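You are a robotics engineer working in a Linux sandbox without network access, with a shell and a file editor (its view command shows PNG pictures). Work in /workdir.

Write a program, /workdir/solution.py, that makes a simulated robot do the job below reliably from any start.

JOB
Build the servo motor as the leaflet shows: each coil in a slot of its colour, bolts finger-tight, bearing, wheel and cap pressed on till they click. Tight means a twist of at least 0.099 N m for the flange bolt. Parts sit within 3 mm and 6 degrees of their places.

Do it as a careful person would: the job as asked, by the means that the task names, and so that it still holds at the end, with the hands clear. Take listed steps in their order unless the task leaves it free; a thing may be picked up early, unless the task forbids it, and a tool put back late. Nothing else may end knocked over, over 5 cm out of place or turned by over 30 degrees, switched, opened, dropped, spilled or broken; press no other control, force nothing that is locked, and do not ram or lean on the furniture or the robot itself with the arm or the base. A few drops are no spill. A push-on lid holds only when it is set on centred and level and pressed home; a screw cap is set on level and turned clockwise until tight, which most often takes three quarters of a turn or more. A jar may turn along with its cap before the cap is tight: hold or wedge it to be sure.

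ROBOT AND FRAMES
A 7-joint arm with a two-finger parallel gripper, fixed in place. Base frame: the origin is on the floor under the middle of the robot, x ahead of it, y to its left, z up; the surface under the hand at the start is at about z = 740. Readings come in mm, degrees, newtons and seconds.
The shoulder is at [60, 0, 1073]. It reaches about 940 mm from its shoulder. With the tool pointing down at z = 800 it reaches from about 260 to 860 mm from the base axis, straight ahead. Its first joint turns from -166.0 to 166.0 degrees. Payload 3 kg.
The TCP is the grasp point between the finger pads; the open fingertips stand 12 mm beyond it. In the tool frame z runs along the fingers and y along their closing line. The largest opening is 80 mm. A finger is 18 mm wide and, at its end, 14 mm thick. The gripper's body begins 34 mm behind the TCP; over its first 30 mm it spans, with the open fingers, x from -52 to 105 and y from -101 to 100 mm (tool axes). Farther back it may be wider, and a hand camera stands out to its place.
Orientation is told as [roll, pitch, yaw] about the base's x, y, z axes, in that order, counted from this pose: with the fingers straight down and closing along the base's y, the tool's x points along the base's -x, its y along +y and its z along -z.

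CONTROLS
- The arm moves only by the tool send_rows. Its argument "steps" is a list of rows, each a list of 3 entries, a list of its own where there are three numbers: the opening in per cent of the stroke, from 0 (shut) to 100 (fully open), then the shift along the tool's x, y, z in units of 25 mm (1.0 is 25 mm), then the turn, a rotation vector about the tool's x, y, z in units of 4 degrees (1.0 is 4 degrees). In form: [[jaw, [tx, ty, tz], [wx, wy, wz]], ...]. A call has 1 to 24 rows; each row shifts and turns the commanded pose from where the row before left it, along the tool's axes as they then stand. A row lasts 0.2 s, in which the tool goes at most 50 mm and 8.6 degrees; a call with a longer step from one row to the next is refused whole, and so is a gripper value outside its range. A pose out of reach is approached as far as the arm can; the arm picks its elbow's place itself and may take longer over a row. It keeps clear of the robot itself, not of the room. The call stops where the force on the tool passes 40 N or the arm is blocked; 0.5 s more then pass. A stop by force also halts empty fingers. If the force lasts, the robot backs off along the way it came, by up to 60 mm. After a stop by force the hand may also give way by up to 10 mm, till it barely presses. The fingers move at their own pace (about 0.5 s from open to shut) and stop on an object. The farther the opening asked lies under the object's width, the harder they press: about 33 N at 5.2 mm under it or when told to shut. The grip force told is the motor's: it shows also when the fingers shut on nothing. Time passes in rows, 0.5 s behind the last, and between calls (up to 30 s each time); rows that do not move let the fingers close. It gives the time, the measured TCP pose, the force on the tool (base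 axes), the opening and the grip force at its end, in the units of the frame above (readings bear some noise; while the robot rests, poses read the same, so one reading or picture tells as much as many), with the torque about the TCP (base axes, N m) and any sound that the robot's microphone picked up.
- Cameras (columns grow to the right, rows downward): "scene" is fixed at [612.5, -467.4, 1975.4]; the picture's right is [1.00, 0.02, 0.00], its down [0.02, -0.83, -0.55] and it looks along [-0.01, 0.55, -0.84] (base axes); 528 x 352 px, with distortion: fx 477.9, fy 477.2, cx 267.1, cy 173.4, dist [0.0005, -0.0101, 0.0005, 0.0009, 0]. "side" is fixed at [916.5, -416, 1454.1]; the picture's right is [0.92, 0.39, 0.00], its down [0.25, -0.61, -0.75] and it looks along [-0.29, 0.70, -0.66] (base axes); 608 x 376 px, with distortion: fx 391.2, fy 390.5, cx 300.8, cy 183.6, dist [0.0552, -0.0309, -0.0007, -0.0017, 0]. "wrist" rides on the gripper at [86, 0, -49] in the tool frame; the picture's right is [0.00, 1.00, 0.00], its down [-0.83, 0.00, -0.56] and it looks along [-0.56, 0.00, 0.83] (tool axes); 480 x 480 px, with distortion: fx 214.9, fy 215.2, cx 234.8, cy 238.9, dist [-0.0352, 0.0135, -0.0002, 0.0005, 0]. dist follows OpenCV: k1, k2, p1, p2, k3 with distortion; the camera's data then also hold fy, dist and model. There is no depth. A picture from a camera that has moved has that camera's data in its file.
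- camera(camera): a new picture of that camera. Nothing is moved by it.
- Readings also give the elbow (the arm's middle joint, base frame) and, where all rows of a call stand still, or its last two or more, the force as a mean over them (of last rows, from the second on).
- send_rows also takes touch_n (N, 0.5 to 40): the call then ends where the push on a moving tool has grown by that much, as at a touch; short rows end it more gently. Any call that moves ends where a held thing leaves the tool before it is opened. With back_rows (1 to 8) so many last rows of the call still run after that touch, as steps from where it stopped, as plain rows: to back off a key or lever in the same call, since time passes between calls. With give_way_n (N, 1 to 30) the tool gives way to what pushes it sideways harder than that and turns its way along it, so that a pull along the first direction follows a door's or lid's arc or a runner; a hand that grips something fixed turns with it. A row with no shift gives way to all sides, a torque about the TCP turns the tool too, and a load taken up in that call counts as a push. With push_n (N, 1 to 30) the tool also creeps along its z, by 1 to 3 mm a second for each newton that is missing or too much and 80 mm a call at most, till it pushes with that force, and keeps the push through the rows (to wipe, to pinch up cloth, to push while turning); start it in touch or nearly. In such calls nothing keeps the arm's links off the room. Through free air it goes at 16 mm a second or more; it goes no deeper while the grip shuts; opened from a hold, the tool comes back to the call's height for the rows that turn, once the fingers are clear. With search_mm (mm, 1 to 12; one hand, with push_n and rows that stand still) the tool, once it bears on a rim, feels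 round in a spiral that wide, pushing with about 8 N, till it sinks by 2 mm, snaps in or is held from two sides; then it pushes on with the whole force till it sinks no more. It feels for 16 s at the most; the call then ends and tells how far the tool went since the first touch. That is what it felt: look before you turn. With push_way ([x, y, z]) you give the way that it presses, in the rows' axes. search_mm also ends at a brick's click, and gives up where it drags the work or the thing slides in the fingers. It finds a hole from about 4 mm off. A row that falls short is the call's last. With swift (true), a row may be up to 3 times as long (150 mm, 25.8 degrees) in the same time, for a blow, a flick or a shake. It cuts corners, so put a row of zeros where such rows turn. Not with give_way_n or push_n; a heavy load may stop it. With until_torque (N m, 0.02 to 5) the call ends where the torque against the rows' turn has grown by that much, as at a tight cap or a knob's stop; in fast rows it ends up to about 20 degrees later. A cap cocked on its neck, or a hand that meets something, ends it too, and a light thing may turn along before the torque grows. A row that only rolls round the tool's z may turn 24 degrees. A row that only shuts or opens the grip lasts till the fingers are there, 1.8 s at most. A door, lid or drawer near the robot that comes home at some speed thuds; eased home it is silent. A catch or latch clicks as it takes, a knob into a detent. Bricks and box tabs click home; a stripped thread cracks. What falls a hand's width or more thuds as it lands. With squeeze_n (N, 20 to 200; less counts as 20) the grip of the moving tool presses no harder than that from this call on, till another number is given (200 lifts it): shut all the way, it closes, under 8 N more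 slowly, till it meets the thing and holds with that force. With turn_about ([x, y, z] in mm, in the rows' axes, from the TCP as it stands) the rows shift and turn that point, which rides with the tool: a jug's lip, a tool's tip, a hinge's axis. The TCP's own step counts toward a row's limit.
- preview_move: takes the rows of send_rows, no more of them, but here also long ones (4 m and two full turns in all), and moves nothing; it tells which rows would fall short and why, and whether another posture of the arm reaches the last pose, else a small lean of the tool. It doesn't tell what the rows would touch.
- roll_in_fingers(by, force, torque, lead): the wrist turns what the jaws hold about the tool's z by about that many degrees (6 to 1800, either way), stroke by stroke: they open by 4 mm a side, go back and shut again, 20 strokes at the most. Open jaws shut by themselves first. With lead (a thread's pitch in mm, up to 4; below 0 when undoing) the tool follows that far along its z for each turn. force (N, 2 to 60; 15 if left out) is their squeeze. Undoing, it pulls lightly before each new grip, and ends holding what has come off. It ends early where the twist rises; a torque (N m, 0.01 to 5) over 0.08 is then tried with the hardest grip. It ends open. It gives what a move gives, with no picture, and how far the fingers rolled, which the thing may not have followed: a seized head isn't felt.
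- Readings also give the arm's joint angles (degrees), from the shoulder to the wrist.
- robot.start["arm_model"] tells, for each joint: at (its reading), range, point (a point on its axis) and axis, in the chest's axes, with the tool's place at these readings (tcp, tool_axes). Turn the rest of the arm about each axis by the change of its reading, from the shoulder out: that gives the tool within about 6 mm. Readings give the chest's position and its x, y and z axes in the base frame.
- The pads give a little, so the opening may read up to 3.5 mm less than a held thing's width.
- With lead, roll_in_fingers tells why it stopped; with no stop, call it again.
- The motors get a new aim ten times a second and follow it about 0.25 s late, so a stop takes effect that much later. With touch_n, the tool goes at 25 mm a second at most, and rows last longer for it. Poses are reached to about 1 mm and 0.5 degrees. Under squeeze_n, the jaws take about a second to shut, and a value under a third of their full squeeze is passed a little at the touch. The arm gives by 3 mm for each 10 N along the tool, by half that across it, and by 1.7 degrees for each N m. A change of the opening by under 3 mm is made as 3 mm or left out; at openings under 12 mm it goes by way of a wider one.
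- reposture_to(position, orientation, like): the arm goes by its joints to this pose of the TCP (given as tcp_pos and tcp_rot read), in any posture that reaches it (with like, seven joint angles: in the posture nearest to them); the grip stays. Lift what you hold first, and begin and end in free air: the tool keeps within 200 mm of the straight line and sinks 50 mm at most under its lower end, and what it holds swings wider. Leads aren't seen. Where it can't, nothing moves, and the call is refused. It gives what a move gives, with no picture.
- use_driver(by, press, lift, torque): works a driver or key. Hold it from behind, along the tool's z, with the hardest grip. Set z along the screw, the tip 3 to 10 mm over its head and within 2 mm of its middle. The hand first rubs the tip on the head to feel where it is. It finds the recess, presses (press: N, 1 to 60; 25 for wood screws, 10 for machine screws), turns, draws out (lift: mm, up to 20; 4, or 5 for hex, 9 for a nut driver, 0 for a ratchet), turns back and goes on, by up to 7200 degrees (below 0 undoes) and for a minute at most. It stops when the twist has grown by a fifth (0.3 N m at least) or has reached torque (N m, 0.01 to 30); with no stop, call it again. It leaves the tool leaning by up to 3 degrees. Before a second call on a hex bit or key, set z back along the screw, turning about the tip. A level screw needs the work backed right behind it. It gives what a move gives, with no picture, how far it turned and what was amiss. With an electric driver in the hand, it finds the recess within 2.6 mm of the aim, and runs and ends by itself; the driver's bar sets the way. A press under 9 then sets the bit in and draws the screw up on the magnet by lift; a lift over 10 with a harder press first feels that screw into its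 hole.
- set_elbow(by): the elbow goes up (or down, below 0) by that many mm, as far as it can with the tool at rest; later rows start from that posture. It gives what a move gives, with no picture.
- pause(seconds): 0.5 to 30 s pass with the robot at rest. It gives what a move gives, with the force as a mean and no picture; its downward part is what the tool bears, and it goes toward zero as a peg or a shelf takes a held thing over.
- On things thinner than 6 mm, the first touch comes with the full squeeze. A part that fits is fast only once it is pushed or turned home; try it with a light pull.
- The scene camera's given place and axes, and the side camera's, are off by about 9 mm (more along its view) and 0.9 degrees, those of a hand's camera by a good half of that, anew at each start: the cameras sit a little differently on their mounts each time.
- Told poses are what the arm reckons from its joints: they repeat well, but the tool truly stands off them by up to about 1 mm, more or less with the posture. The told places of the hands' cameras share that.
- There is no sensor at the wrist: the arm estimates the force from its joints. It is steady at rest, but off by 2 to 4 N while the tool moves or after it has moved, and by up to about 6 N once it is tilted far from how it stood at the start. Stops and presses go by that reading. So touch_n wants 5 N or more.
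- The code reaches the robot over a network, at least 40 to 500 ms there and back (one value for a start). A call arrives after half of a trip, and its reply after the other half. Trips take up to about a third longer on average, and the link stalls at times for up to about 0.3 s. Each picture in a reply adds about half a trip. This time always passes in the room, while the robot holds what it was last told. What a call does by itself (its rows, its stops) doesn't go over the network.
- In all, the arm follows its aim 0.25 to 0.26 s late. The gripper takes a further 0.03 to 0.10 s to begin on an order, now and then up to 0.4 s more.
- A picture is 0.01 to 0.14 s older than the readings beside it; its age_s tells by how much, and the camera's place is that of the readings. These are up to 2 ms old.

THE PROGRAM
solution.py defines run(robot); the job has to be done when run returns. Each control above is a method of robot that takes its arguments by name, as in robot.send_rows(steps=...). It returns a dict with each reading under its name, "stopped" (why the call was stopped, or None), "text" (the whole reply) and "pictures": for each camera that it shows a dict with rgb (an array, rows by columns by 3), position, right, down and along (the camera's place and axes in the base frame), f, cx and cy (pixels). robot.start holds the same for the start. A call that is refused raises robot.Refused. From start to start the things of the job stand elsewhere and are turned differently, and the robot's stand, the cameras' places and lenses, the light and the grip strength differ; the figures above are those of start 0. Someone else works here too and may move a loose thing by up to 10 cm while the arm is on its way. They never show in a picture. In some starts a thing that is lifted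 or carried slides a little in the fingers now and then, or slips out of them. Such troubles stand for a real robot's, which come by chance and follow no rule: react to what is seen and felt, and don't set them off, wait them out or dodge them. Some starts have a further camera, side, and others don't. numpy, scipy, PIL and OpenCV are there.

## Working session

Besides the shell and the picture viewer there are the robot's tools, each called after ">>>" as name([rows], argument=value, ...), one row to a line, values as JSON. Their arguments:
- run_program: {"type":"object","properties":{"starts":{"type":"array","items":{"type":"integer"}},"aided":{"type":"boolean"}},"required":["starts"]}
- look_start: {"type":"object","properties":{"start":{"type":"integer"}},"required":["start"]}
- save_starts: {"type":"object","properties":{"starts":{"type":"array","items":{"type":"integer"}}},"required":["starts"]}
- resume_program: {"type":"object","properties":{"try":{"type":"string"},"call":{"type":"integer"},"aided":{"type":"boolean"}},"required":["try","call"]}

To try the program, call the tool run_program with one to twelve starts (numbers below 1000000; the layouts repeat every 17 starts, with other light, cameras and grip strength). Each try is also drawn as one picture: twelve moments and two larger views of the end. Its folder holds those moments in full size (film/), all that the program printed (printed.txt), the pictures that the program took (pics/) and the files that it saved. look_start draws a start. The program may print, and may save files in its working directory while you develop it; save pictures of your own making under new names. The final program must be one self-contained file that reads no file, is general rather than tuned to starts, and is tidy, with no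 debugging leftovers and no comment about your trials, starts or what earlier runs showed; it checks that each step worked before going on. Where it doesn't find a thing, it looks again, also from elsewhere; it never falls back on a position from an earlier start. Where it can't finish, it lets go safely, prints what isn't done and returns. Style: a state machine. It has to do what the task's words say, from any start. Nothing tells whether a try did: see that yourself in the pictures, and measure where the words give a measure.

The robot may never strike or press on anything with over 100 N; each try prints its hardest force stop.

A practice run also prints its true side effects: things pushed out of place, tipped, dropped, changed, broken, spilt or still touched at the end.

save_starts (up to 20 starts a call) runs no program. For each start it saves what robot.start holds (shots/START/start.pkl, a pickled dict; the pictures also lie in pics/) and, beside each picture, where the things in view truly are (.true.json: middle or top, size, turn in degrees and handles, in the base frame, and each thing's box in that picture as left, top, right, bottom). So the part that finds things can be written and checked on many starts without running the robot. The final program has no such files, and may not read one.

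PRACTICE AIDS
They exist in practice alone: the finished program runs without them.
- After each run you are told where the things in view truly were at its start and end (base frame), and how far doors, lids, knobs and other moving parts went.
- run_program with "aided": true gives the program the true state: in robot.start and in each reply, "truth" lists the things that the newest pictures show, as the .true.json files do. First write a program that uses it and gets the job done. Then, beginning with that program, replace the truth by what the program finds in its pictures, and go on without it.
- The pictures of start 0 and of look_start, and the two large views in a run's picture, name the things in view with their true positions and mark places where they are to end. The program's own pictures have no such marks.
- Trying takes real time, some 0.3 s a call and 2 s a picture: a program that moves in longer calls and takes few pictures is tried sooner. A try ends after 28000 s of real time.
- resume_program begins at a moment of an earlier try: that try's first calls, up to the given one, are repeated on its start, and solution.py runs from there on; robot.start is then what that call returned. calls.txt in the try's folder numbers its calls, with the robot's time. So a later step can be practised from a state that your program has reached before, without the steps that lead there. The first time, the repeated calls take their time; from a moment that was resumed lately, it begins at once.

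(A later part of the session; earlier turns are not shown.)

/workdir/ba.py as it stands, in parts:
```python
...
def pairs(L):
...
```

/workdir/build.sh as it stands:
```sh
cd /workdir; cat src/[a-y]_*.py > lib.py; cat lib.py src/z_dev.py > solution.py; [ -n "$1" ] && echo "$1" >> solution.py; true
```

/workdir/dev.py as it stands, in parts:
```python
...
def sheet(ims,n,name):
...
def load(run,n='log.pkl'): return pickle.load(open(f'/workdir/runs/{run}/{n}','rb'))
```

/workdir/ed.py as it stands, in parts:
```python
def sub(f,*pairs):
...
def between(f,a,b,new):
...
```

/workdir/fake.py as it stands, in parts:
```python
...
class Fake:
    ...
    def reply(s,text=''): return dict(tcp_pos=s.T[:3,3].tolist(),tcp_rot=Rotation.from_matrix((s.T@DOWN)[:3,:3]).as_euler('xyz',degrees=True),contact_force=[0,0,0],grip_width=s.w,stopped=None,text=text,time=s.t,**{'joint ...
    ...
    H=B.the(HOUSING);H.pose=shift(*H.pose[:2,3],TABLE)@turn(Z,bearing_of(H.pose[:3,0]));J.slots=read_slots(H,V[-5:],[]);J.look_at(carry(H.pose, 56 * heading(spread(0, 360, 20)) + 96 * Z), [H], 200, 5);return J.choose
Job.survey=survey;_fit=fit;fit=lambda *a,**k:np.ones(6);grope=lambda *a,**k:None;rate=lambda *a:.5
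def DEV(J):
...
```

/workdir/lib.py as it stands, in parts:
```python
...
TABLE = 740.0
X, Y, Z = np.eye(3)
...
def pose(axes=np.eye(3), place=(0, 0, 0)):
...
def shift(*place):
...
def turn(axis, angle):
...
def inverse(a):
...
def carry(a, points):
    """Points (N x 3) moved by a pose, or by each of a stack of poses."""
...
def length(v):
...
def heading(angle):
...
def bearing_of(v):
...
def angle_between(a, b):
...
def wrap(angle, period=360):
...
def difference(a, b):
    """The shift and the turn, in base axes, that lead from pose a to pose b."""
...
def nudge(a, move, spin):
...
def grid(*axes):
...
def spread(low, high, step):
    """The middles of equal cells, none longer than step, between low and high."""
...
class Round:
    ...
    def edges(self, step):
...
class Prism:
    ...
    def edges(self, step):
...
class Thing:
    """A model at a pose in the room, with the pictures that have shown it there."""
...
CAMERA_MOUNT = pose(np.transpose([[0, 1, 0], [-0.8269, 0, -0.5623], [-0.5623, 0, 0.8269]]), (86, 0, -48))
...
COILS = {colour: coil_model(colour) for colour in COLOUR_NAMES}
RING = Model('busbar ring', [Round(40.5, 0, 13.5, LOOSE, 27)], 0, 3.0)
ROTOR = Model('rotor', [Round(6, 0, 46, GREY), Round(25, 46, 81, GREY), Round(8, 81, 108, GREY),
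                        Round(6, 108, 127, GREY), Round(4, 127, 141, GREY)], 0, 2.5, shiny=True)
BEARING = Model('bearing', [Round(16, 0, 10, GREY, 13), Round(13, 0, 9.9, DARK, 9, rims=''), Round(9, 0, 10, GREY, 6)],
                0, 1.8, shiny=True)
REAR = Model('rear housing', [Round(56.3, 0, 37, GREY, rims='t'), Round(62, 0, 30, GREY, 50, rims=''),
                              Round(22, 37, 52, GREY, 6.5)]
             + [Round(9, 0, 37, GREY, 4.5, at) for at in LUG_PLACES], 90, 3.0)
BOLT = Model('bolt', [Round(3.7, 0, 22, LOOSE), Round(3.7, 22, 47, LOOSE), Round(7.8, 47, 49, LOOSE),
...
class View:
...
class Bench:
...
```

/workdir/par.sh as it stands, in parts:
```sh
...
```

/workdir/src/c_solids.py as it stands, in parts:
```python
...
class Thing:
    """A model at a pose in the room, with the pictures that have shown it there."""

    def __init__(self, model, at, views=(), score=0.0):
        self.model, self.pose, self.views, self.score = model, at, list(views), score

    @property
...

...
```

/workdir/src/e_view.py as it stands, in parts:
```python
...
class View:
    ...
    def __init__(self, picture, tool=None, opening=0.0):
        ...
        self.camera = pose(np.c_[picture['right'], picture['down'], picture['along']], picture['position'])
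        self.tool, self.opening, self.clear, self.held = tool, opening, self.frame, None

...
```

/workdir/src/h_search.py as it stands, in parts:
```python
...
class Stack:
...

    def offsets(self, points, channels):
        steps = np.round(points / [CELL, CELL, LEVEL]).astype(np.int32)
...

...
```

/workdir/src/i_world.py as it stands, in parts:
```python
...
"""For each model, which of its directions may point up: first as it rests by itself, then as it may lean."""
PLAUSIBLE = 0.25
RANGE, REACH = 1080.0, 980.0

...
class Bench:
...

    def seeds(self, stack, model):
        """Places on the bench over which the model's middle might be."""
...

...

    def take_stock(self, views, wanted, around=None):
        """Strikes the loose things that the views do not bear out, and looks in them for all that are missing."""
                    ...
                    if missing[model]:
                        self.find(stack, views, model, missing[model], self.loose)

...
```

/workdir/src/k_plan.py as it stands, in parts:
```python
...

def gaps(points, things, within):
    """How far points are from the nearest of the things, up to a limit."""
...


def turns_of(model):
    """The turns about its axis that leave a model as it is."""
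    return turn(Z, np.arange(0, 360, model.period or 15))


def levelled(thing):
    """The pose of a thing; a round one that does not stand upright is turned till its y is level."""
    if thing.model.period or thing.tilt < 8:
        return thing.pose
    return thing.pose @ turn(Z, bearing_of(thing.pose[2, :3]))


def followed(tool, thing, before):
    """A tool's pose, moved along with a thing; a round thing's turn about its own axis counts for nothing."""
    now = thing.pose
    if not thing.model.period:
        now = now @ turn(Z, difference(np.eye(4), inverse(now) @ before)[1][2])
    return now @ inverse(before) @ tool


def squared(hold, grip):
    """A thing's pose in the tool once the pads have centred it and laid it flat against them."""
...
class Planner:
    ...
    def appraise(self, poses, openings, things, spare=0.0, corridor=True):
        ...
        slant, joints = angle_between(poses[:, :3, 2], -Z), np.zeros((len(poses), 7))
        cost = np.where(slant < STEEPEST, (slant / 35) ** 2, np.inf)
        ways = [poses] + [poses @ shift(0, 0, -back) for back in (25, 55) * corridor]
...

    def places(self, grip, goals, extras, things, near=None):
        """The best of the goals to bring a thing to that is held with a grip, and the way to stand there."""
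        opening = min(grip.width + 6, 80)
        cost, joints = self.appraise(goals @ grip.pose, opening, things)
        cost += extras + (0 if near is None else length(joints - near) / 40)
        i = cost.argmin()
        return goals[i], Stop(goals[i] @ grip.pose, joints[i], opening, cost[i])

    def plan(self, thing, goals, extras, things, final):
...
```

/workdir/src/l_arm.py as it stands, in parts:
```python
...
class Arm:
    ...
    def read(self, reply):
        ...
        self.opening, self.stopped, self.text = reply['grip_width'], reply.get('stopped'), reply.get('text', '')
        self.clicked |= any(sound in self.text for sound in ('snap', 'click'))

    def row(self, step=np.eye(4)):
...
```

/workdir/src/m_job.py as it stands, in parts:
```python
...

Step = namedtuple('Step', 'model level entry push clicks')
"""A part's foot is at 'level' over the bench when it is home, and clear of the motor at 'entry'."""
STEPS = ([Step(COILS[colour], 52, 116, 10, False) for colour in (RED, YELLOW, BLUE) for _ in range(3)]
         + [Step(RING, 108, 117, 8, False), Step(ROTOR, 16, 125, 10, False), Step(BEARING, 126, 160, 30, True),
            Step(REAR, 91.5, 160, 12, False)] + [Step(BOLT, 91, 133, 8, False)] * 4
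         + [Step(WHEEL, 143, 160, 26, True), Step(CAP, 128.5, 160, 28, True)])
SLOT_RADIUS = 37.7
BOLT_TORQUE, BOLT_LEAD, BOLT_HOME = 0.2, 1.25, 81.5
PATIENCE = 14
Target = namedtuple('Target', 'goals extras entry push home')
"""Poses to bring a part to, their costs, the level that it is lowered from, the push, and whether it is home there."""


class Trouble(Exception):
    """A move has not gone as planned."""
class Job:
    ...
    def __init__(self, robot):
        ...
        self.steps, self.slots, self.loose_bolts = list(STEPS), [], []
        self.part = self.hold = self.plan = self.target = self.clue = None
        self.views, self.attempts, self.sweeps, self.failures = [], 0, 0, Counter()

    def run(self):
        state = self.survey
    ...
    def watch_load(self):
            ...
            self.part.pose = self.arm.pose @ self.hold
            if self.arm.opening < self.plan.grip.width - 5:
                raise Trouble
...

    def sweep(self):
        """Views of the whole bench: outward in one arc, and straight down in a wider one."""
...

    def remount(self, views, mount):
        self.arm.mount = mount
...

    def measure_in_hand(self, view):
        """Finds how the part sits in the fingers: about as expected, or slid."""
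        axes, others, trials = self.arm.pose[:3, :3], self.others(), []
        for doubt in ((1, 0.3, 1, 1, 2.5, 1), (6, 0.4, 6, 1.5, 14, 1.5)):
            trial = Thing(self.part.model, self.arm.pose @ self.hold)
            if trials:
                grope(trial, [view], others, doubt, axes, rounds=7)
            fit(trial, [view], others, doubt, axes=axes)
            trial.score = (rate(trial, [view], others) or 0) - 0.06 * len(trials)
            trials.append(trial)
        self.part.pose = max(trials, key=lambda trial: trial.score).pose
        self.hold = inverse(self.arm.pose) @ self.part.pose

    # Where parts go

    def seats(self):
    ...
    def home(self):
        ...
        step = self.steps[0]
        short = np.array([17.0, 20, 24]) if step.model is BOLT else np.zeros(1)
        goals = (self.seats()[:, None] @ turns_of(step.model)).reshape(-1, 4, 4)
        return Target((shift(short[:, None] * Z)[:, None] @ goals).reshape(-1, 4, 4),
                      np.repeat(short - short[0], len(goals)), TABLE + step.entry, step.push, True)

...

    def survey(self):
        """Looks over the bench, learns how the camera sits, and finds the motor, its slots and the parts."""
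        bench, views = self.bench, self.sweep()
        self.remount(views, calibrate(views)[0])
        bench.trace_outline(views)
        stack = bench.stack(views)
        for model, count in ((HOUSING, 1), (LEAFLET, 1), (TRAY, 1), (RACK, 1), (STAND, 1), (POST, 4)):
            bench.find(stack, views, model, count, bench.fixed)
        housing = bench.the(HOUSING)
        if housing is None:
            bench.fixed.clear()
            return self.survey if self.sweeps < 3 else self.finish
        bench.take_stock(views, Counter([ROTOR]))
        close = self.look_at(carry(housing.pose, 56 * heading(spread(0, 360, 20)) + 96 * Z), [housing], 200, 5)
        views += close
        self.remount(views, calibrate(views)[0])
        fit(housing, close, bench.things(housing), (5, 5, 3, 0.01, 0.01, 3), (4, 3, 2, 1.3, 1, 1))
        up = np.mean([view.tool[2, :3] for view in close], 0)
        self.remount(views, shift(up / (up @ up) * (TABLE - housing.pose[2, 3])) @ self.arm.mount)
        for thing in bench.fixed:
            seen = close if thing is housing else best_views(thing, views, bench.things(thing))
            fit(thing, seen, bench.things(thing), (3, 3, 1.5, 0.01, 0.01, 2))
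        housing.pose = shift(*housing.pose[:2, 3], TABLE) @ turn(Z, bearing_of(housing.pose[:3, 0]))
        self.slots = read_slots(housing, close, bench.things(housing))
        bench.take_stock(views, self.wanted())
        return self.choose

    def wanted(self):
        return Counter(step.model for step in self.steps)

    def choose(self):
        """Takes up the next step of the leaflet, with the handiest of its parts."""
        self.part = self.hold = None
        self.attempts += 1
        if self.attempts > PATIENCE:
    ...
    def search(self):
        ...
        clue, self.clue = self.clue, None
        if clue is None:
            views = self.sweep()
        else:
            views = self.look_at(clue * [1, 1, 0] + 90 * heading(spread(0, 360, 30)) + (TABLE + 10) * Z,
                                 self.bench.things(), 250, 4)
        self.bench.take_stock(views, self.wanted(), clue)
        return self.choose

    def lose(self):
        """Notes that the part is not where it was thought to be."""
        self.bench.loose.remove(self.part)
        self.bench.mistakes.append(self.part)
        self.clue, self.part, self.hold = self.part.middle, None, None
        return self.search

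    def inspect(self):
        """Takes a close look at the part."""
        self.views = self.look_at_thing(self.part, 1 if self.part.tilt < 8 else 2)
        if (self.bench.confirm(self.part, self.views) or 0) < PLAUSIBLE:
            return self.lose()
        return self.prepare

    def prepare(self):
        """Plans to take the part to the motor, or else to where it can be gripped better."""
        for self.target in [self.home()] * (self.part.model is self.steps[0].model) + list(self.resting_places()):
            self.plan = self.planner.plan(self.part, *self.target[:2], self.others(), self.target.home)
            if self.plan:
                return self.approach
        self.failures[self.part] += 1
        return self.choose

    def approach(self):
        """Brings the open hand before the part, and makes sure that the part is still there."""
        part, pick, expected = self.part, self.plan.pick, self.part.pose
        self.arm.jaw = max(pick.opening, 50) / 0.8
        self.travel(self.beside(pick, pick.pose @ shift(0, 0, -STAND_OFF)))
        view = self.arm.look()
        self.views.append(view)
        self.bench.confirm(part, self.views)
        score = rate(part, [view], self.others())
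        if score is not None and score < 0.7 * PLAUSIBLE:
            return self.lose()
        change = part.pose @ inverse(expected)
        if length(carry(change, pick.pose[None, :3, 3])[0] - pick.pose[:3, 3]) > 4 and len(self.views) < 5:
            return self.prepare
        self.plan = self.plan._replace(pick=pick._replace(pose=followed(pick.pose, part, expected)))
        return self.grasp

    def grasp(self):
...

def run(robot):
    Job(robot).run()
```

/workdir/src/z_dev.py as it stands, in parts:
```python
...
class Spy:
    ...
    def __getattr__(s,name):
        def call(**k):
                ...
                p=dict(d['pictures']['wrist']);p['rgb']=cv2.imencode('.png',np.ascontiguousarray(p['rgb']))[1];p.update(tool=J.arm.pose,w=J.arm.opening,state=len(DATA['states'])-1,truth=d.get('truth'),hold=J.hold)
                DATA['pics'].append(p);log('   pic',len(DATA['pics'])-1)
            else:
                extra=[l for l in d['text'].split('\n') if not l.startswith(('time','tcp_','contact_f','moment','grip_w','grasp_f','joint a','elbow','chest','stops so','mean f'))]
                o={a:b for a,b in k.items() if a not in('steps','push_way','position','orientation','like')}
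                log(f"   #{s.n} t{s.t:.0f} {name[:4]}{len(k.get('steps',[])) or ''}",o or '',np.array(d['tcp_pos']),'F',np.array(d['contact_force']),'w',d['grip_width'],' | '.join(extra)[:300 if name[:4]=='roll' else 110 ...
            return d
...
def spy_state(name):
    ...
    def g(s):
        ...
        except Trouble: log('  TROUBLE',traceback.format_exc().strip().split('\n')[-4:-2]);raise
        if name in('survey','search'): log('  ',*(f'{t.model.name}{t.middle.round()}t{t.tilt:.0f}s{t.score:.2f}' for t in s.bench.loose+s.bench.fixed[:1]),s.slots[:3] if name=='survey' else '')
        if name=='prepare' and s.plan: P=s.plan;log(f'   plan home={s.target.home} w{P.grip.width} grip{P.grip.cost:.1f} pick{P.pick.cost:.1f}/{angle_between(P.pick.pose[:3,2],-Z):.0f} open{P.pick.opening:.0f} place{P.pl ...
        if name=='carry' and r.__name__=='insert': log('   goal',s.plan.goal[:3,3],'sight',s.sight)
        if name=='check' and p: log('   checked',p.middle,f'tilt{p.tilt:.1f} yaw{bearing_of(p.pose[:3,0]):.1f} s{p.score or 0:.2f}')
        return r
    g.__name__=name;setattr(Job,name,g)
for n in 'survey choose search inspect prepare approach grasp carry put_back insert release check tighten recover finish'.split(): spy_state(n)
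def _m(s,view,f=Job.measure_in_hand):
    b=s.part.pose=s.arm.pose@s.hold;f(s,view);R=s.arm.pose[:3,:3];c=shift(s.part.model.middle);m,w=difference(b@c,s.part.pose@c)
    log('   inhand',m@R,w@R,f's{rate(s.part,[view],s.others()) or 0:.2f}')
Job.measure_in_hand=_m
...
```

```bash
cd /workdir && cat > src/f_calib.py <<'E'


def landmark_pairs(views):
    """Spots that two views have in common: rows of both views' numbers and both rays, in camera axes."""
    finder = cv2.SIFT_create(nfeatures=1200, contrastThreshold=0.012, enable_precise_upscale=True)
    spots, rows = [], []
    for view in views:
        keys, codes = finder.detectAndCompute(cv2.cvtColor(view.rgb, cv2.COLOR_RGB2GRAY), view.clear)
        spots.append((np.array([(*key.pt, 1) for key in keys]) @ inverse(view.lens).T, codes))
    for i, (rays, codes) in enumerate(spots):
        for j, (other_rays, other_codes) in enumerate(spots[:i]):
            if length(views[i].eye - views[j].eye) < 450 and min(len(rays), len(other_rays)) > 1:
                rows += [(i, j, *rays[best.queryIdx], *other_rays[best.trainIdx])
                         for best, second in cv2.BFMatcher().knnMatch(codes, other_codes, k=2)
                         if best.distance < 0.72 * second.distance]
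    return np.array(rows)


class Calibration:
    """Finds how the camera truly sits on the hand, and mounts the views accordingly."""

    def __init__(self, views):
        self.views, self.pairs, self.change = views, landmark_pairs(views), np.zeros(9)
        self.tools = np.array([view.tool for view in views])
        for limit, scale in ((12, 2.0), (3, 0.5), (1.5, 0.3)):
            self.solve(limit, scale, lambda change: [])

    @staticmethod
    def mount_for(change):
        return nudge(CAMERA_MOUNT, change[:3], change[3:6])

    @property
    def mount(self):
        return self.mount_for(self.change)

    def misses(self, change):
        """By how many pixels the two rays to each common spot miss each other."""
        one, two = (self.tools @ self.mount_for(change))[self.pairs[:, :2].T.astype(int)]
        a, b = (one[:, :3, :3] @ self.pairs[:, 2:5, None])[..., 0], (two[:, :3, :3] @ self.pairs[:, 5:, None])[..., 0]
        base = two[:, :3, 3] - one[:, :3, 3]
        slope_a = (np.cross(base, b)[:, None] @ one[:, :3, :2])[:, 0]
        slope_b = (np.cross(base, a)[:, None] @ two[:, :3, :2])[:, 0]
        return self.views[0].lens[0, 0] * (np.cross(base, b) * a).sum(1) / np.hypot(length(slope_a), length(slope_b))

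    def solve(self, limit, scale, more):
        good, firmness = abs(self.misses(self.change)) < limit, np.array([0.2] * 3 + [0.5] * 3 + [0.01] * 3)
        self.change = least_squares(lambda change: np.r_[self.misses(change)[good], more(change), firmness * change],
                                    self.change, loss='soft_l1', f_scale=scale).x
        for view in self.views:
            view.mount(self.mount)

    def anchor(self, thing, views, others):
        """Hones the mount, and with it the place of a thing that stands on the bench, on that thing's edges."""
        standing = shift(*thing.pose[:2, 3], TABLE) @ turn(Z, bearing_of(thing.pose[:3, 0]))

        def place(change):
            return standing @ shift(*change[6:8], 0) @ turn(Z, change[8])

        def offsets(change):
            out = []
            for view, points, pixels, across, weights in marks:
                seen = carry(inverse(view.tool @ self.mount_for(change)) @ place(change), points) @ view.lens.T
                out.append(weights * ((seen[:, :2] / seen[:, 2:] - pixels) * across).sum(1))
            return np.concatenate(out)

        for window in (1.5, 1.3, 1, 1):
            marks = []
            for view in views:
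                points, ways = visible_contours(thing, view, others)
                there = carry(thing.pose, points)
                across, found, contrast, extent = nearest_edges(view, there, ways @ thing.pose[:3, :3].T, window)
                marks.append((view, points, view.project(there)[0] + found[:, None] * across, across, contrast * extent))
            self.solve(1.5, 0.3, offsets)
            thing.pose = place(self.change)
E
sh build.sh; cat > a.py <<'E'
from od import *
ims=[]
def test(name,V,close,H):
    t0=time.time()
    for v in V: v.mount(CAMERA_MOUNT)
    C=Calibration(V);c0=C.change.copy()
    H=Thing(HOUSING,shift(*H.pose[:2,3],TABLE)@turn(Z,bearing_of(H.pose[:3,0])))
    grope(H,close,[],(4,4,2,.01,.01,3),rounds=7);fit(H,close,[],(5,5,3,.01,.01,3),(2,1.3,1,1,1,1));z=H.pose[2,3]
    C.anchor(H,close,[]);P=[]
    for v in close:
        t=Thing(HOUSING,H.pose);fit(t,[v],[],(5,5,5,.01,.01,3),(2,1.3,1,1,1,1));P.append(t.pose[:3,3]-H.pose[:3,3])
    print(name,round(z-740,1),C.change[:6],(C.change-c0)[:6],H.pose[:2,3],'rms',np.std(P,0),'mean',np.mean(P,0),round(rate(H,close,[]),2),round(time.time()-t0))
    v=close[0];a,b=np.meshgrid(np.arange(-18,18,.12),np.arange(-18,18,.12));im=[]
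    for sd in (-1,1):
        Q=np.stack([9+0*a,sd*(v.opening/2+7)+a*.8,b],-1);u=v.project(carry(v.tool,Q))[0];i=cv2.remap(v.rgb,u.astype(np.float32),None,cv2.INTER_CUBIC)[:,:,::-1].copy()
        i=cv2.convertScaleAbs(i,alpha=1.6);i[250,::4]=(0,0,255);i[::4,int(150-sd*7/.8/.12)]=(0,0,255);im.append(i[130:290,50:250])
    pickle.dump(np.hstack(im),open(f'/tmp/f{name}.pkl','wb'));pickle.dump(C.mount,open(f'/tmp/m{name}.pkl','wb'))
for s in sys.argv[1:]:
    if '_' in s:
        R=Run(s);V=R.views(0);test(s,V,V[-5:],R.bench(1).the(HOUSING))
    else:
        L=pickle.load(open(f'/workdir/runs/009_start{s}/log.pkl','rb'));V,M,P,T,st=survey(int(s));test(s,V,[v for v in V if v.tag=='motor'],[t for t in world(int(s)) if t.model is HOUSING][0])
E
sh par.sh a.py "0 1 2 3 4 5 011_start2" "6 7 8 9 10 11 011_start7"; python3 -c "
from od import *
sheet([pickle.load(open(f'/tmp/f{s}.pkl','rb')) for s in [*range(12),'011_start2','011_start7']],3,'a')"
```

```text
0 -0.4 [-2.45 -1.06  1.55 -0.31  0.03 -0.01] [ 0.04 -0.6  -0.04 -0.03 -0.07 -0.06] [601.21 317.86] rms [0.18 0.24 0.28] mean [-0.03 -0.01  0.04] 0.66 3
1 -0.4 [-5.07 -1.16 -0.4   0.26 -0.28  0.06] [-0.46 -0.48  0.42 -0.03 -0.04 -0.07] [529.66 389.2 ] rms [0.06 0.08 0.19] mean [-0.02 -0.01 -0.04] 0.68 3
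2 1.4 [-1.85 -1.17 -6.28  0.3  -0.09  0.15] [ 0.3  -1.11  1.25 -0.09 -0.06 -0.1 ] [459.68 388.69] rms [0.16 0.22 0.24] mean [-0.09  0.    0.01] 0.67 4
3 -0.9 [-4.11  1.87  5.59 -0.4   0.01 -0.12] [-0.65 -1.04  0.45 -0.04 -0.05 -0.17] [389.92 459.38] rms [0.13 0.07 0.12] mean [-0.   -0.01  0.05] 0.66 4
4 1.7 [ 2.17  3.94 -2.21 -0.51  0.21 -0.2 ] [ 0.12 -0.62  2.04 -0.05 -0.1  -0.06] [ 650.02 -149.76] rms [0.22 0.11 0.14] mean [ 0.03 -0.02  0.03] 0.69 3
5 -1.4 [-6.89 -3.16 11.88  0.03 -0.02 -0.44] [-0.    0.17 -1.59  0.01  0.05  0.01] [ 649.57 -199.96] rms [0.2  0.16 0.16] mean [ 0.01 -0.03  0.06] 0.69 3
011_start2 -1.3 [-1.98 -1.48 -6.04  0.29 -0.11  0.03] [-0.3  -0.53 -0.93 -0.01  0.01 -0.07] [459.64 389.01] rms [0.47 0.25 0.22] mean [ 0.12  0.07 -0.2 ] 0.62 4
6 0.1 [-8.01 -0.89  8.68 -0.53 -0.2  -0.25] [-0.07 -0.79  0.78 -0.06 -0.08 -0.07] [318.34 459.54] rms [0.21 0.15 0.27] mean [-0.01 -0.03  0.11] 0.64 3
7 -1.7 [-3.2  -1.68 -0.03 -0.34 -0.67 -0.19] [-0.55 -1.22 -0.51 -0.1  -0.04 -0.08] [458.63 460.1 ] rms [0.32 0.15 0.09] mean [-0.18 -0.1   0.06] 0.65 3
8 -1.1 [ 2.27  7.67 -1.99 -0.17 -0.43  0.42] [-0.71  0.11  0.06  0.03  0.   -0.01] [459.52 318.54] rms [0.19 0.18 0.24] mean [-0.05 -0.08 -0.  ] 0.58 4
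9 -0.9 [ 5.91 -0.14 -9.75 -0.34  0.01 -0.17] [-1.   -0.46  0.58 -0.04 -0.01 -0.03] [459.72 459.51] rms [0.22 0.11 0.25] mean [-0.03  0.01 -0.05] 0.55 2
10 1.8 [ 0.29 -7.38 -9.2  -0.26 -0.43 -0.7 ] [ 0.63 -1.    1.95 -0.06 -0.16 -0.12] [459.46 388.53] rms [0.12 0.2  0.26] mean [ 0.09  0.09 -0.19] 0.67 3
11 2.1 [ 3.7   1.36 -3.28  0.23 -0.5   0.43] [ 0.77 -0.11  1.99 -0.02 -0.14 -0.02] [530.35 388.67] rms [0.19 0.31 0.27] mean [-0.06 -0.05  0.11] 0.67 3
011_start7 0.4 [-3.7  -1.57 -0.23 -0.37 -0.5  -0.12] [ 0.15 -0.04  0.69 -0.01 -0.07 -0.  ] [458.7  459.98] rms [0.13 0.21 0.14] mean [ 0.01  0.07 -0.09] 0.64 3
```

View /workdir/v/a.png

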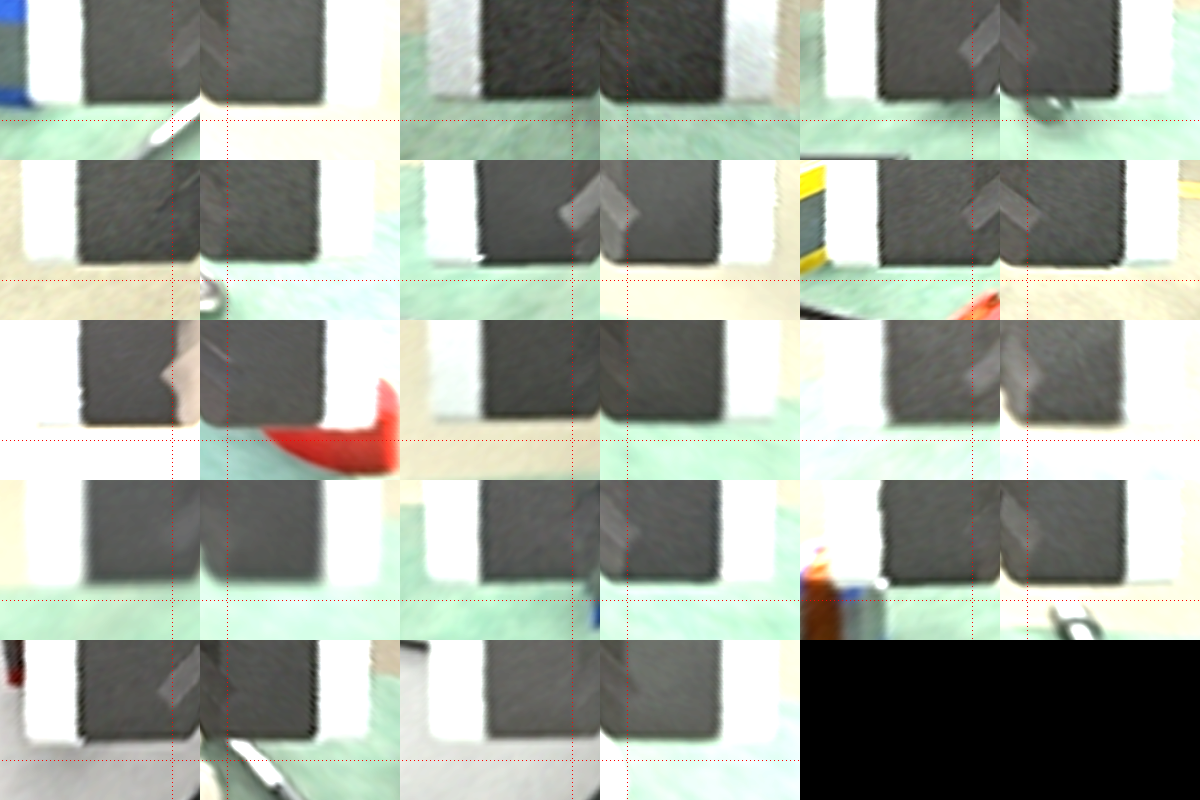

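```bash
cd /workdir && cat > e.py <<'E'
from ed import *
sub('c_solids.py','''    def __init__(self, model, at, views=(), score=0.0):
        self.model, self.pose, self.views, self.score = model, at, list(views), score
''','''    def __init__(self, model, at, score=0.0):
        self.model, self.pose, self.score = model, at, score
''','''"""A model at a pose in the room, with the pictures that have shown it there."""''','''"""A model at a pose in the room, and how well pictures have borne that out."""''')
open('src/c_solids.py','a').write('''

def turns_of(model):
    """The turns about its axis that leave a model as it is."""
    return turn(Z, np.arange(0, 360, model.period or 15))


def aligned(model, at, near):
    """Of the poses that make no difference to a model, the one that is turned most like another."""
    local = at[:3, :3].T @ near[:3, :3]
    angle = np.degrees(np.arctan2(local[1, 0] - local[0, 1], local[0, 0] + local[1, 1]))
    return at @ turn(Z, angle - wrap(angle, model.period) if model.period else angle)


def levelled(thing):
    """The pose of a thing; a round one that does not stand upright is turned till its y is level."""
    if thing.model.period or thing.tilt < 8:
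        return thing.pose
    return thing.pose @ turn(Z, bearing_of(thing.pose[2, :3]))
''')
between('k_plan.py','def turns_of','def squared','')
sub('e_view.py','self.tool, self.opening, self.clear, self.held = tool, opening, self.frame, None','self.tool, self.opening, self.clear = tool, opening, self.frame')
sub('h_search.py','''    def offsets(self''','''    def share(self, channel, points):
        """How much of a channel shows at points on the bench."""
        return sample(self.level(0)[..., channel], carry(inverse(self.frame), points)[:, :2] / CELL).mean() / 255

    def offsets(self''')
between('i_world.py','    def seeds(','    def take_stock','''    def supports(self, *but):
        return self.things(self.the(LEAFLET), *but)

    def seeds(self, stack, model):
        """Places on the bench over which the model's middle might be."""
        loose = np.max([stack.level(k)[..., LOOSE] for k in (1, 4) + (27,) * (model is ROTOR)], 0) > 110
        colour = next((c for c in COLOUR_NAMES if c in model.colours), None)
        if colour is not None:
            loose = np.max([stack.level(k)[..., colour] for k in (2, 6, 11, 15, 18)], 0) > 100
        within = 24 if colour is not None else 30 if model is RING else 6
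        places = stack.places(cv2.distanceTransform(np.uint8(~loose), cv2.DIST_L2, 3) * CELL < within)
        places = places[::2 if model.radius > 100 else 1]
        places = places[self.margin(places) > (-150 if model is LEAFLET else 0)]
        places = places[length(places - self.base) < (RANGE + 150 if model is LEAFLET else REACH)]
        places = places[gaps(places, [thing for thing in self.fixed if thing.model is LEAFLET], 9.0) > 3]
        places = self.ground(places, self.supports()) if len(places) else places
        return places[places[:, 2] < TABLE + 16]

    def is_borne(self, thing):
        """Whether a thing has something under it."""
        points = carry(thing.pose, thing.model.shell[::3])
        return (points - self.ground(points, self.supports(thing)))[:, 2].min() < 5

    def candidates(self, stack, views, model, count):
        """Poses of the model that the stack suggests, on the mat or on something, fitted to the views and rated."""
        seeds, others, out = self.seeds(stack, model), self.things(), []
        raised = seeds[:, 2] > TABLE + 1
        for (tier, ups), some in itertools.product(enumerate(RESTS[model]), (seeds[~raised], seeds[raised])):
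            found = stack.search(model, ups, some[::3 if ups is ANYHOW else 1]) if len(some) else []
            for thing in itertools.islice((thing for thing in found if overlap(thing, others) < 0.3), count):
                seen = best_views(thing, views, others)
                doubt = (3, 3, 2, 10, 10, 10) if tier else (3, 3, 1, 1.5, 1.5, 10)
                grope(thing, seen[:4], others, doubt)
                fit(thing, seen, others, doubt)
                thing.score = (rate(thing, seen, others) or 0) * (0.93 if tier else 1)
                if model is BOLT and thing.score > 0.6 * PLAUSIBLE:
                    thing.score += 0.15 * stack.share(MAT, carry(levelled(thing), AROUND_BOLT)) ** 2
                    thing.score -= 0.7 * max(rate(Thing(model, thing.pose @ shift(along * Z)), seen, others) or 0
                                             for along in (-60, 60))
                thing.score -= 0.1 * sum(model is other.model and length(thing.middle - other.middle) < 15
                                         for other in self.mistakes)
                out += [thing] * int(model in FIXTURES or self.is_borne(thing))
        return sorted(out, key=lambda thing: -thing.score)

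    def find(self, stack, views, model, wanted):
        """Adds up to so many things of a model to the bench."""
        found = 0
        for thing in self.candidates(stack, views, model, 4 + 2 * wanted):
            if found < wanted and thing.score > 0.9 * PLAUSIBLE and overlap(thing, self.things()) < 0.12:
                found += 1
                (self.fixed if model in FIXTURES else self.loose).append(thing)
                if model not in FIXTURES and model is not BOLT:
                    self.confirm(thing, best_views(thing, views, self.things(thing)))
        if 0 < found < wanted:
            self.find(stack, views, model, wanted - found)

    def find_fixtures(self, views):
        """Begins afresh, with the things that stay where they are."""
        self.fixed, self.loose = [], []
        self.trace_outline(views)
        stack = self.stack(views)
        for model, count in FIXTURES.items():
            self.find(stack, views, model, count)

    def rested(self, thing):
        """The pose in which a thing rests by itself, if it is nearly in such a one."""
        at, ground = levelled(thing), self.ground(thing.middle[None], self.supports(*self.loose))[0, 2]
        for up in np.array(RESTS[thing.model][0]):
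            lean = upright(at[:3, :3] @ up)
            level = shift(thing.middle) @ lean @ shift(-thing.middle) @ at
            drop = carry(level, thing.model.shell)[:, 2].min() - ground
            if angle_between(lean[:3, 2], Z) < 6 and abs(drop) < 4.5:
                return shift(-drop * Z) @ level
        return None

    def confirm(self, thing, views):
        """Fits a loose thing to new views, freely and at rest, and tells how well they bear it out."""
        others, model = self.things(thing), thing.model

        def trial(start, doubt, worth):
            out = Thing(model, start)
            grope(out, views, others, doubt)
            fit(out, views, others, doubt)
            out.score = rate(out, views, others)
            return worth * (out.score or 0), out

        starts = [thing.pose]
        if thing.tilt > 8 and model not in (RING, BEARING, WHEEL):
            starts += [thing.pose @ shift(model.middle) @ turn(axis, 180) @ shift(-model.middle)
                       for axis in ([X, Y, Z] if model.period else [X])]
        trials = [trial(start, (3, 3, 3, 7, 7, 8), 0.96 if i else 1.0) for i, start in enumerate(starts)]
        rests = [self.rested(thing), self.rested(max(trials, key=lambda pair: pair[0])[1])]
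        trials += [trial(rest, (3, 3, 0.1, 0.1, 0.1, 8), 1.15) for rest in rests if rest is not None]
        best = max(trials, key=lambda pair: pair[0])[1]
        if (best.score or 0) > 0.8 * PLAUSIBLE:
            thing.pose, thing.score = best.pose, best.score
        return best.score

''')
sub('i_world.py','self.find(stack, views, model, missing[model], self.loose)','self.find(stack, views, model, missing[model])',
'''PLAUSIBLE = 0.25
''','''FIXTURES = {HOUSING: 1, LEAFLET: 1, TRAY: 1, RACK: 1, STAND: 1, POST: 4}
AROUND_BOLT = np.concatenate([grid([0], [-13, 13], spread(0, 44, 8)), grid([0], [-17, 17], [52]), grid([0], [0], [-9, 68])])
PLAUSIBLE = 0.25
''')
s=open('src/k_plan.py').read();i=s.index('def gaps(');j=s.index('def squared');g=s[i:j];open('src/k_plan.py','w').write(s[:i]+s[j:])
open('src/c_solids.py','a').write('\n\n'+g.rstrip()+'\n')
sub('k_plan.py','''        cost = np.where(slant < STEEPEST, (slant / 35) ** 2, np.inf)''','''        cost = np.where(slant < STEEPEST - 10 * min(spare, 0), (slant / 30) ** 2, np.inf)''',
'''    def places(self, grip, goals, extras, things, near=None):
        """The best of the goals to bring a thing to that is held with a grip, and the way to stand there."""
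        opening = min(grip.width + 6, 80)
        cost, joints = self.appraise(goals @ grip.pose, opening, things)
''','''    def places(self, grip, goals, extras, things, near=None):
        """The best of the goals to bring a thing to that is held with a grip, and the way to stand there.

        Once the arm is under way, near a given posture, it makes do with a little less room.
        """
        opening = min(grip.width + 6, 80)
        cost, joints = self.appraise(goals @ grip.pose, opening, things, 0.0 if near is None else -0.8)
''')
sub('l_arm.py','''        self.clicked |= any(sound in self.text for sound in ('snap', 'click'))
''','''        self.clicked |= any(sound in str(reply.get('heard', self.text)) for sound in ('snap', 'click'))
''')
between('m_job.py','Step = namedtuple','class Trouble','''Step = namedtuple('Step', 'model level entry push clicks')
"""A part's foot is at 'level' over the bench when it is home, and clear of the motor at 'entry'."""
STEPS = ([Step(COILS[colour], 52, 116, 10, False) for colour in (RED, YELLOW, BLUE) for _ in range(3)]
         + [Step(RING, 108, 117, 8, False), Step(ROTOR, 16, 125, 10, False), Step(BEARING, 126, 160, 30, True),
            Step(REAR, 91.5, 160, 12, False)] + [Step(BOLT, 91, 133, 8, False)] * 4
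         + [Step(WHEEL, 143, 160, 26, True), Step(CAP, 128.5, 160, 28, True)])
SLOT_RADIUS = 37.7
BOLT_TORQUE, BOLT_LEAD, BOLT_HOME = 0.2, 1.25, 81.5
PATIENCE = 16
Target = namedtuple('Target', 'goals extras entry push home')
"""Poses to bring a part to, their costs, the level that it is lowered from, the push, and whether it is home there."""


''')
sub('m_job.py','''        self.part = self.hold = self.plan = self.target = self.clue = None
        self.views, self.attempts, self.sweeps, self.failures = [], 0, 0, Counter()
''','''        self.part = self.hold = self.plan = self.target = self.clue = None
        self.views, self.sight = [], np.zeros(3)
        self.attempts, self.sweeps, self.failures = 0, 0, Counter()
''')
between('m_job.py','    def remount','    # Where parts go','''    def measure_in_hand(self, view):
        """Finds how the part sits in the fingers, about as expected or slid, and tells how well the view shows that."""
        model, axes, others, expected = self.part.model, self.arm.pose[:3, :3], self.others(), self.arm.pose @ self.hold
        steady, slid = Thing(model, expected), Thing(model, expected)
        fit(steady, [view], others, (1, 0.3, 1, 1, 1.5, 1), axes=axes)
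        doubt = (4, 0.4, 4, 1, 3, 1) if model is BOLT else (6, 0.4, 6, 1.5, 12, 1.5)
        grope(slid, [view], others, doubt, axes, rounds=7)
        fit(slid, [view], others, doubt, axes=axes, prior=aligned(model, expected, slid.pose))
        steady.score, slid.score = (rate(trial, [view], others) or 0 for trial in (steady, slid))
        best = slid if slid.score > 1.15 * steady.score + 0.05 else steady
        self.part.pose = aligned(model, best.pose, expected)
        self.hold = inverse(self.arm.pose) @ self.part.pose
        return best.score

''')
sub('m_job.py','''        short = np.array([17.0, 20, 24]) if step.model is BOLT else np.zeros(1)''','''        short = np.array([17.0, 21, 24, 27]) if step.model is BOLT else np.zeros(1)''',
'np.repeat(short - short[0], len(goals))','np.repeat(0.25 * (short - short[0]), len(goals))')
between('m_job.py','    def survey','    def wanted','''    def survey(self):
        """Looks over the bench and finds the motor, and what stands tall around it."""
        if self.sweeps == 3:
            return self.finish
        self.views = self.sweep()
        self.arm.mount = Calibration(self.views).mount
        self.bench.find_fixtures(self.views)
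        self.bench.take_stock(self.views, Counter([ROTOR]))
        return self.study if self.bench.the(HOUSING) else self.survey

    def study(self):
        """Looks at the motor from all round, learns from it how the camera sits, and finds its slots and the parts."""
        bench, housing = self.bench, self.bench.the(HOUSING)
        close = self.look_at(carry(housing.pose, 56 * heading(spread(0, 360, 20)) + 96 * Z), [housing], 200, 5)
        views = self.views + close
        calibration = Calibration(views)
        bench.find_fixtures(views)
        housing = bench.the(HOUSING)
        if housing is None or len(close) < 3:
            return self.survey
        housing.pose = shift(housing.pose[:3, 3]) @ turn(Z, bearing_of(housing.pose[:3, 0]))
        grope(housing, close, bench.things(housing), (4, 4, 2, 0.01, 0.01, 3), rounds=7)
        fit(housing, close, bench.things(housing), (4, 4, 2, 0.01, 0.01, 3))
        calibration.anchor(housing, close, bench.things(housing))
        self.arm.mount = calibration.mount
        for thing in bench.things(housing):
            thing.pose = shift((TABLE + 3 * (thing.model is POST) - carry(thing.pose, thing.model.shell)[:, 2].min()) * Z
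                               * (thing.tilt < 3)) @ thing.pose
            fit(thing, best_views(thing, views, bench.things(thing)), bench.things(thing), (3, 3, 1, 1, 1, 2))
        self.slots = read_slots(housing, close, bench.things(housing))
        bench.take_stock(views, self.wanted())
        return self.choose

''')
between('m_job.py','    def lose','def run(robot)','''    def lose(self):
        """Notes that the part is not where it was thought to be."""
        self.bench.loose.remove(self.part)
        self.clue, self.part, self.hold = self.part.middle, None, None
        return self.search

    def inspect(self):
        """Takes a close look at the part."""
        self.views = self.look_at_thing(self.part, 1 if self.part.tilt < 8 else 2)
        if (self.bench.confirm(self.part, self.views) or 0) < 0.8 * PLAUSIBLE:
            self.bench.mistakes.append(self.part)
            return self.lose
        return self.prepare

    def prepare(self):
        """Plans to take the part to the motor, or else to where it can be gripped better, or to clear its way."""
        part, wanted = self.part, self.part.model is self.steps[0].model
        for self.target in [self.home()] * wanted + list(self.resting_places()):
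            self.plan = self.planner.plan(part, *self.target[:2], self.others(), self.target.home)
            if self.plan:
                return self.approach
        self.failures[part] += 1
        neighbours = [thing for thing in self.bench.loose if thing.model is not part.model
                      and length(thing.middle - part.middle) < thing.model.radius + 100]
        if wanted and neighbours and self.failures[part] > 1:
            self.part = min(neighbours, key=lambda thing: length(thing.middle - part.middle) + 99 * self.failures[thing])
            return self.inspect
        return self.choose

    def approach(self):
        """Brings the open hand before the part, and makes sure that the part is still there."""
        part, pick, expected = self.part, self.plan.pick, self.part.pose
        self.arm.jaw = max(pick.opening, 50) / 0.8
        self.travel(self.beside(pick, pick.pose @ shift(0, 0, -STAND_OFF)))
        view = self.arm.look()
        self.views.append(view)
        self.bench.confirm(part, self.views)
        score = rate(part, [view], self.others())
        if score is not None and score < 0.6 * PLAUSIBLE:
            return self.lose
        tool = aligned(part.model, part.pose, expected) @ inverse(expected) @ pick.pose
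        move, spin = difference(pick.pose, tool)
        if max(length(move), length(spin) / 2) > 3:
            return self.prepare if len(self.views) < 5 else self.choose
        self.plan = self.plan._replace(pick=pick._replace(pose=tool))
        return self.grasp

    def grasp(self):
        """Closes in on the part, shuts the fingers on it and lifts it."""
        arm, part, pick, grip = self.arm, self.part, self.plan.pick, self.plan.grip
        arm.open_to(pick.opening)
        if any(arm.creep(pick.pose) or arm.is_at(pick.pose, 2.5) for _ in range(2)):
            arm.open_to(0)
        if not -4.5 < arm.opening - grip.width < 2.5:
            arm.open_to(pick.opening)
            arm.move(pick.pose @ shift(0, 0, -STAND_OFF), 15.0)
            return self.lose
        self.hold = squared(aligned(part.model, inverse(arm.pose) @ part.pose, inverse(grip.pose)), grip)
        arm.move(shift(60 * Z) @ arm.pose, 15.0)
        self.watch_load()
        return self.carry if self.measure_in_hand(arm.look()) > 0.6 * PLAUSIBLE else self.put_back

    def aim(self):
        """Chooses the best goal for the part as it now sits in the fingers, and tells whether there is one."""
        grip = self.plan.grip._replace(pose=inverse(self.hold))
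        goal, place = self.planner.places(grip, *self.target[:2], self.others(), self.arm.joints)
        if np.isfinite(place.cost):
            self.plan = self.plan._replace(goal=goal, place=place)
        return np.isfinite(place.cost)

    def above(self, height):
        """The tool's pose that holds the part so much higher than where it is to be lowered from."""
        goal = self.plan.goal
        return shift((height + (self.target.entry - goal[2, 3] if self.target.entry else 12)) * Z) @ self.plan.place.pose

    def carry(self):
        """Takes the part to just over its goal, and checks there how it sits in the fingers."""
        for looks in range(4):
            if not self.aim() and self.target.home:
                return self.put_back
            if looks and self.arm.is_at(self.above(22), 12):
                break
            self.travel(self.beside(self.plan.place, self.above(22)))
            view = self.arm.look()
            self.measure_in_hand(view)
            self.sight = self.sighting(view)
        return self.insert

    def sighting(self, view):
        """How far from where it was reckoned the hand's camera now sees that which takes the part."""
        guide = self.bench.the({BEARING: ROTOR, REAR: ROTOR, BOLT: REAR, WHEEL: REAR, CAP: REAR}.get(self.part.model,
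                                                                                                    HOUSING))
        if not self.target.home or guide is None:
            return np.zeros(3)
        seen = Thing(guide.model, guide.pose)
        fit(seen, [view], self.bench.things(guide), (0.5, 0.5, 0.3, 0.01, 0.01, 0.1))
        return (seen.middle - guide.middle) * [1, 1, 0]

    def put_back(self):
        """Finds a place to put the part down, as it cannot go on with this grip; if need be, the one it came from."""
        self.failures[self.part] += 1
        for self.target in self.resting_places():
            if self.aim():
                return self.carry
        origin = self.plan.pick._replace(opening=self.plan.grip.width + 6)
        self.plan = self.plan._replace(goal=origin.pose @ self.hold, place=origin)
        self.target = Target(self.plan.goal[None], 0, None, 0, False)
        return self.carry

    def insert(self):
        """Lowers the part by feel, and presses it home."""
        arm, target, model = self.arm, self.target, self.part.model
        entry, place = shift(self.sight) @ self.above(0), shift(self.sight) @ self.plan.place.pose
        if target.home and model in (BEARING, REAR):
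            tip = carry(self.bench.the(ROTOR).pose, ROTOR.height * Z[None])[0]
            entry = shift((tip - self.plan.goal[:3, 3]) * [1, 1, 0]) @ entry
        arm.move(shift(6 * Z) @ entry, 15.0)
        arm.move(entry)
        rest, arm.clicked = arm.force, False
        clicks, within = target.home and self.steps[0].clicks, 4.0 if model is BOLT else 2.0

        def missing():
            self.watch_load()
            return arm.pose[2, 3] - place[2, 3]

        arm.creep(shift(-2.5 * Z) @ place, 7.0)
        for search in (None, 3, 5):
            if target.push and (not arm.clicked if clicks else missing() > within - 0.6):
                arm.press(target.push, search)
        seated = missing() < within or (clicks and arm.clicked) or not target.push
        arm.unload(rest)
        if seated:
            return self.release
        self.failures[self.part] += 1
        arm.move(shift((entry[2, 3] + 22 - arm.pose[2, 3]) * Z) @ arm.pose, 12.0)
        self.watch_load()
        return self.carry if self.failures[self.part] % 3 and target.home else self.put_back

    def release(self):
        """Lets go of the part and draws back."""
        arm = self.arm
        self.watch_load()
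        arm.open_to(self.plan.place.opening)
        self.hold = None
        if self.part.model is BOLT:
            arm.open_to(24)
        arm.move(arm.pose @ shift(0, 0, -25), 10.0)
        arm.jaw = max(arm.jaw, 70.0)
        arm.move(arm.pose @ shift(0, 0, 25 - STAND_OFF))
        return self.check if self.target.home else self.choose

    def check(self):
        """Makes sure that the part sits in its place: it is seen there, or else at least nowhere around the motor."""
        bench, part, others = self.bench, self.part, self.others()
        seat = min(self.seats(), key=lambda seat: length(seat[:3, 3] - part.pose[:3, 3]))
        seat, views = aligned(part.model, seat, part.pose), [self.arm.look()]
        part.pose = seat
        for more in (part.model in (ROTOR, BEARING, REAR, BOLT), 2):
            views += self.look_at_thing(part, more, [view.eye for view in views])
            part.pose, doubt = seat, (1, 1, 1, 1.5, 1.5, 1.5)
            grope(part, views, others, doubt)
            fit(part, views, others, doubt, prior=aligned(part.model, seat, part.pose))
            part.score = rate(part, views, others) or 0
            if part.score > 0.7 * PLAUSIBLE:
                break
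        bench.loose.remove(part)
        if part.score <= 0.7 * PLAUSIBLE:
            known = len(bench.loose)
            bench.take_stock(self.look_around(part.middle), self.wanted(), part.middle)
            if any(thing.model is part.model for thing in bench.loose[known:]):
                return self.choose
        if part.model not in (ROTOR, REAR):
            part.pose = seat
        if part.model in (BEARING, REAR):
            bench.the(ROTOR).pose = self.straightened(bench.the(ROTOR), views)
        bench.fitted.append(part)
        self.loose_bolts += [part] * (part.model is BOLT)
        self.steps.pop(0)
        self.attempts = 0
        return self.choose

    def straightened(self, rotor, views):
        """The pose of the rotor once something has been pressed onto it."""
        seen = Thing(ROTOR, rotor.pose)
        grope(seen, views, self.bench.things(rotor), (1, 1, 0.3, 1, 1, 0.1))
        fit(seen, views, self.bench.things(rotor), (1, 1, 0.3, 1, 1, 0.1))
        return seen.pose

    def tighten(self):
        """Turns a bolt in with the fingers till it is tight."""
        arm, bolt = self.arm, self.loose_bolts[0]
        goals = shift(bolt.pose[:3, 3]) @ turns_of(BOLT)
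        _, stop = self.planner.places(HEAD_GRIP, goals, 0, self.bench.things(bolt), arm.joints)
        arm.jaw = 26 / 0.8
        self.travel(self.beside(stop, shift(40 * Z) @ stop.pose))
        arm.creep(stop.pose)
        arm.open_to(0)
        there = abs(arm.opening - HEAD_GRIP.width) < 5
        for _ in range(4 * there):
            arm.roll(1800, BOLT_TORQUE, BOLT_LEAD)
            if 'twist' in arm.text or arm.stopped:
                break
        arm.open_to(26)
        arm.move(shift(45 * Z) @ arm.pose, 15.0)
        self.loose_bolts.pop(0)
        if there:
            bolt.pose, self.attempts = shift(*bolt.pose[:2, 3], TABLE + BOLT_HOME), 0
        else:
            self.bench.fitted.remove(bolt)
            self.steps.insert(0, next(step for step in STEPS if step.model is BOLT))
        return self.choose

    def recover(self):
        """Gets clear after a mishap. A part that is still held is put down, and any other is looked for again."""
        arm, held = self.arm, self.hold is not None and self.arm.opening > self.plan.grip.width - 5
        self.attempts += 1
        if held and self.attempts > PATIENCE:
            arm.creep(shift((TABLE - arm.pose[2, 3]) * Z) @ arm.pose)
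            held = False
        if not held:
            self.hold = None
            arm.open_to(max(arm.opening + 12, 30))
        arm.move(shift(40 * Z) @ arm.pose, 15.0)
        if held:
            return self.put_back
        if not self.slots:
            return self.survey
        return self.lose if self.part in self.bench.loose else self.choose

    def finish(self):
        """Takes the hand out of the way and tells what is left."""
        self.arm.move(shift(60 * Z) @ self.arm.pose)
        left = [f'{count} x {model.name}' for model, count in self.wanted().items()]
        left += [f'tightening {len(self.loose_bolts)} x bolt'] * bool(self.loose_bolts)
        print('Not done: ' + ', '.join(left) if left else 'The motor is built.')


''')
sub('m_job.py','''        if clue is None:
            views = self.sweep()
        else:
            views = self.look_at(clue * [1, 1, 0] + 90 * heading(spread(0, 360, 30)) + (TABLE + 10) * Z,
                                 self.bench.things(), 250, 4)
        self.bench.take_stock(views, self.wanted(), clue)
''','''        self.bench.take_stock(self.sweep() if clue is None else self.look_around(clue), self.wanted(), clue)
''','''    def sweep(self):''','''    def look_around(self, place):
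        points = place * [1, 1, 0] + 100 * heading(spread(0, 360, 30)) + (TABLE + 10) * Z
        return self.look_at(points, self.bench.things(), 260, 4)

    def sweep(self):''',
'''            if self.arm.opening < self.plan.grip.width - 5:''','''            if self.arm.opening <= self.plan.grip.width - 5:''')
between('m_job.py','''            thing.pose = shift((TABLE + 3''','            fit(thing, best_views','')
sub('z_dev.py',"'survey choose search","'survey study choose search","if name in('survey','search')","if name in('study','search')","if name=='survey' else","if name=='study' else",
"extra=[l for l in d['text'].split('\\n') if not l.startswith((","extra=[l for l in d['text'].split('\\n') if 'joints allow' not in l and not l.startswith((",
"DATA['pics'].append(p);log('   pic',len(DATA['pics'])-1)","""DATA['pics'].append(p);e=''
                if J.part is not None and d.get('truth'):
                    c=[x for x in d['truth'] if J.part.model.name in x['name']];m=J.part.middle if J.hold is None else carry(J.arm.pose@J.hold,J.part.model.middle[None])[0]
                    if c: x=min(c,key=lambda x:length(m-x['centre']));e=f"true {x['centre']} yaw{x['yaw']} tilt{x['tilt']}"
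                log('   pic',len(DATA['pics'])-1,e)""",
"[:300 if name[:4]=='roll' else 110])","[:500 if name[:4]=='roll' else 200])\n                if 'heard' in d['text'] and not DATA.get('k'): DATA['k']=1;log('   keys',list(d),d.get('heard'))",
"b=s.part.pose=s.arm.pose@s.hold;f(s,view);","b=s.part.pose=s.arm.pose@s.hold;r=f(s,view);","f's{rate(s.part,[view],s.others()) or 0:.2f}')","f's{r:.2f}',s.part.middle,f'tilt{s.part.tilt:.1f}');return r",
"        if name=='check' and p: log('   checked',p.middle,","        if name=='check' and p: log('   checked',DATA.get('fit'),",
"def run(robot):","""def _r(t,v,o,f=rate):
    DATA['fit']=(t.middle,round(float(t.tilt),1));return f(t,v,o)
rate=_r
def skip(J):
    f=Job.finish
    def finish(s):
        if s.slots and s.attempts>PATIENCE and (s.steps or s.loose_bolts) and DATA.setdefault('skips',0)<2 and not (s.steps and s.steps[0].model in (ROTOR,REAR)):
            DATA['skips']+=1;log('SKIP');(s.loose_bolts if s.loose_bolts and not s.wanted()[BOLT] else s.steps).pop(0);s.attempts=0;return s.choose
        return f(s)
    Job.finish=finish
def run(robot):""")
sub('m_job.py',"(3, 3, 1, 1, 1, 2))","(3, 3, 1.5, 1, 1, 2))")
E
python3 e.py && sed -i 's/Job.survey=survey;/Job.survey=survey;/' fake.py && sh build.sh && python3 fake.py 7; grep -c . /tmp/fk/log.txt; grep -v "^   #\|^   pic" /tmp/fk/log.txt | tail -22 | cut -c1-160
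```

```text
Still running in the background as job /tmp/bash_jobs.1000/fea4b3c926b9 (pid 3882).
```

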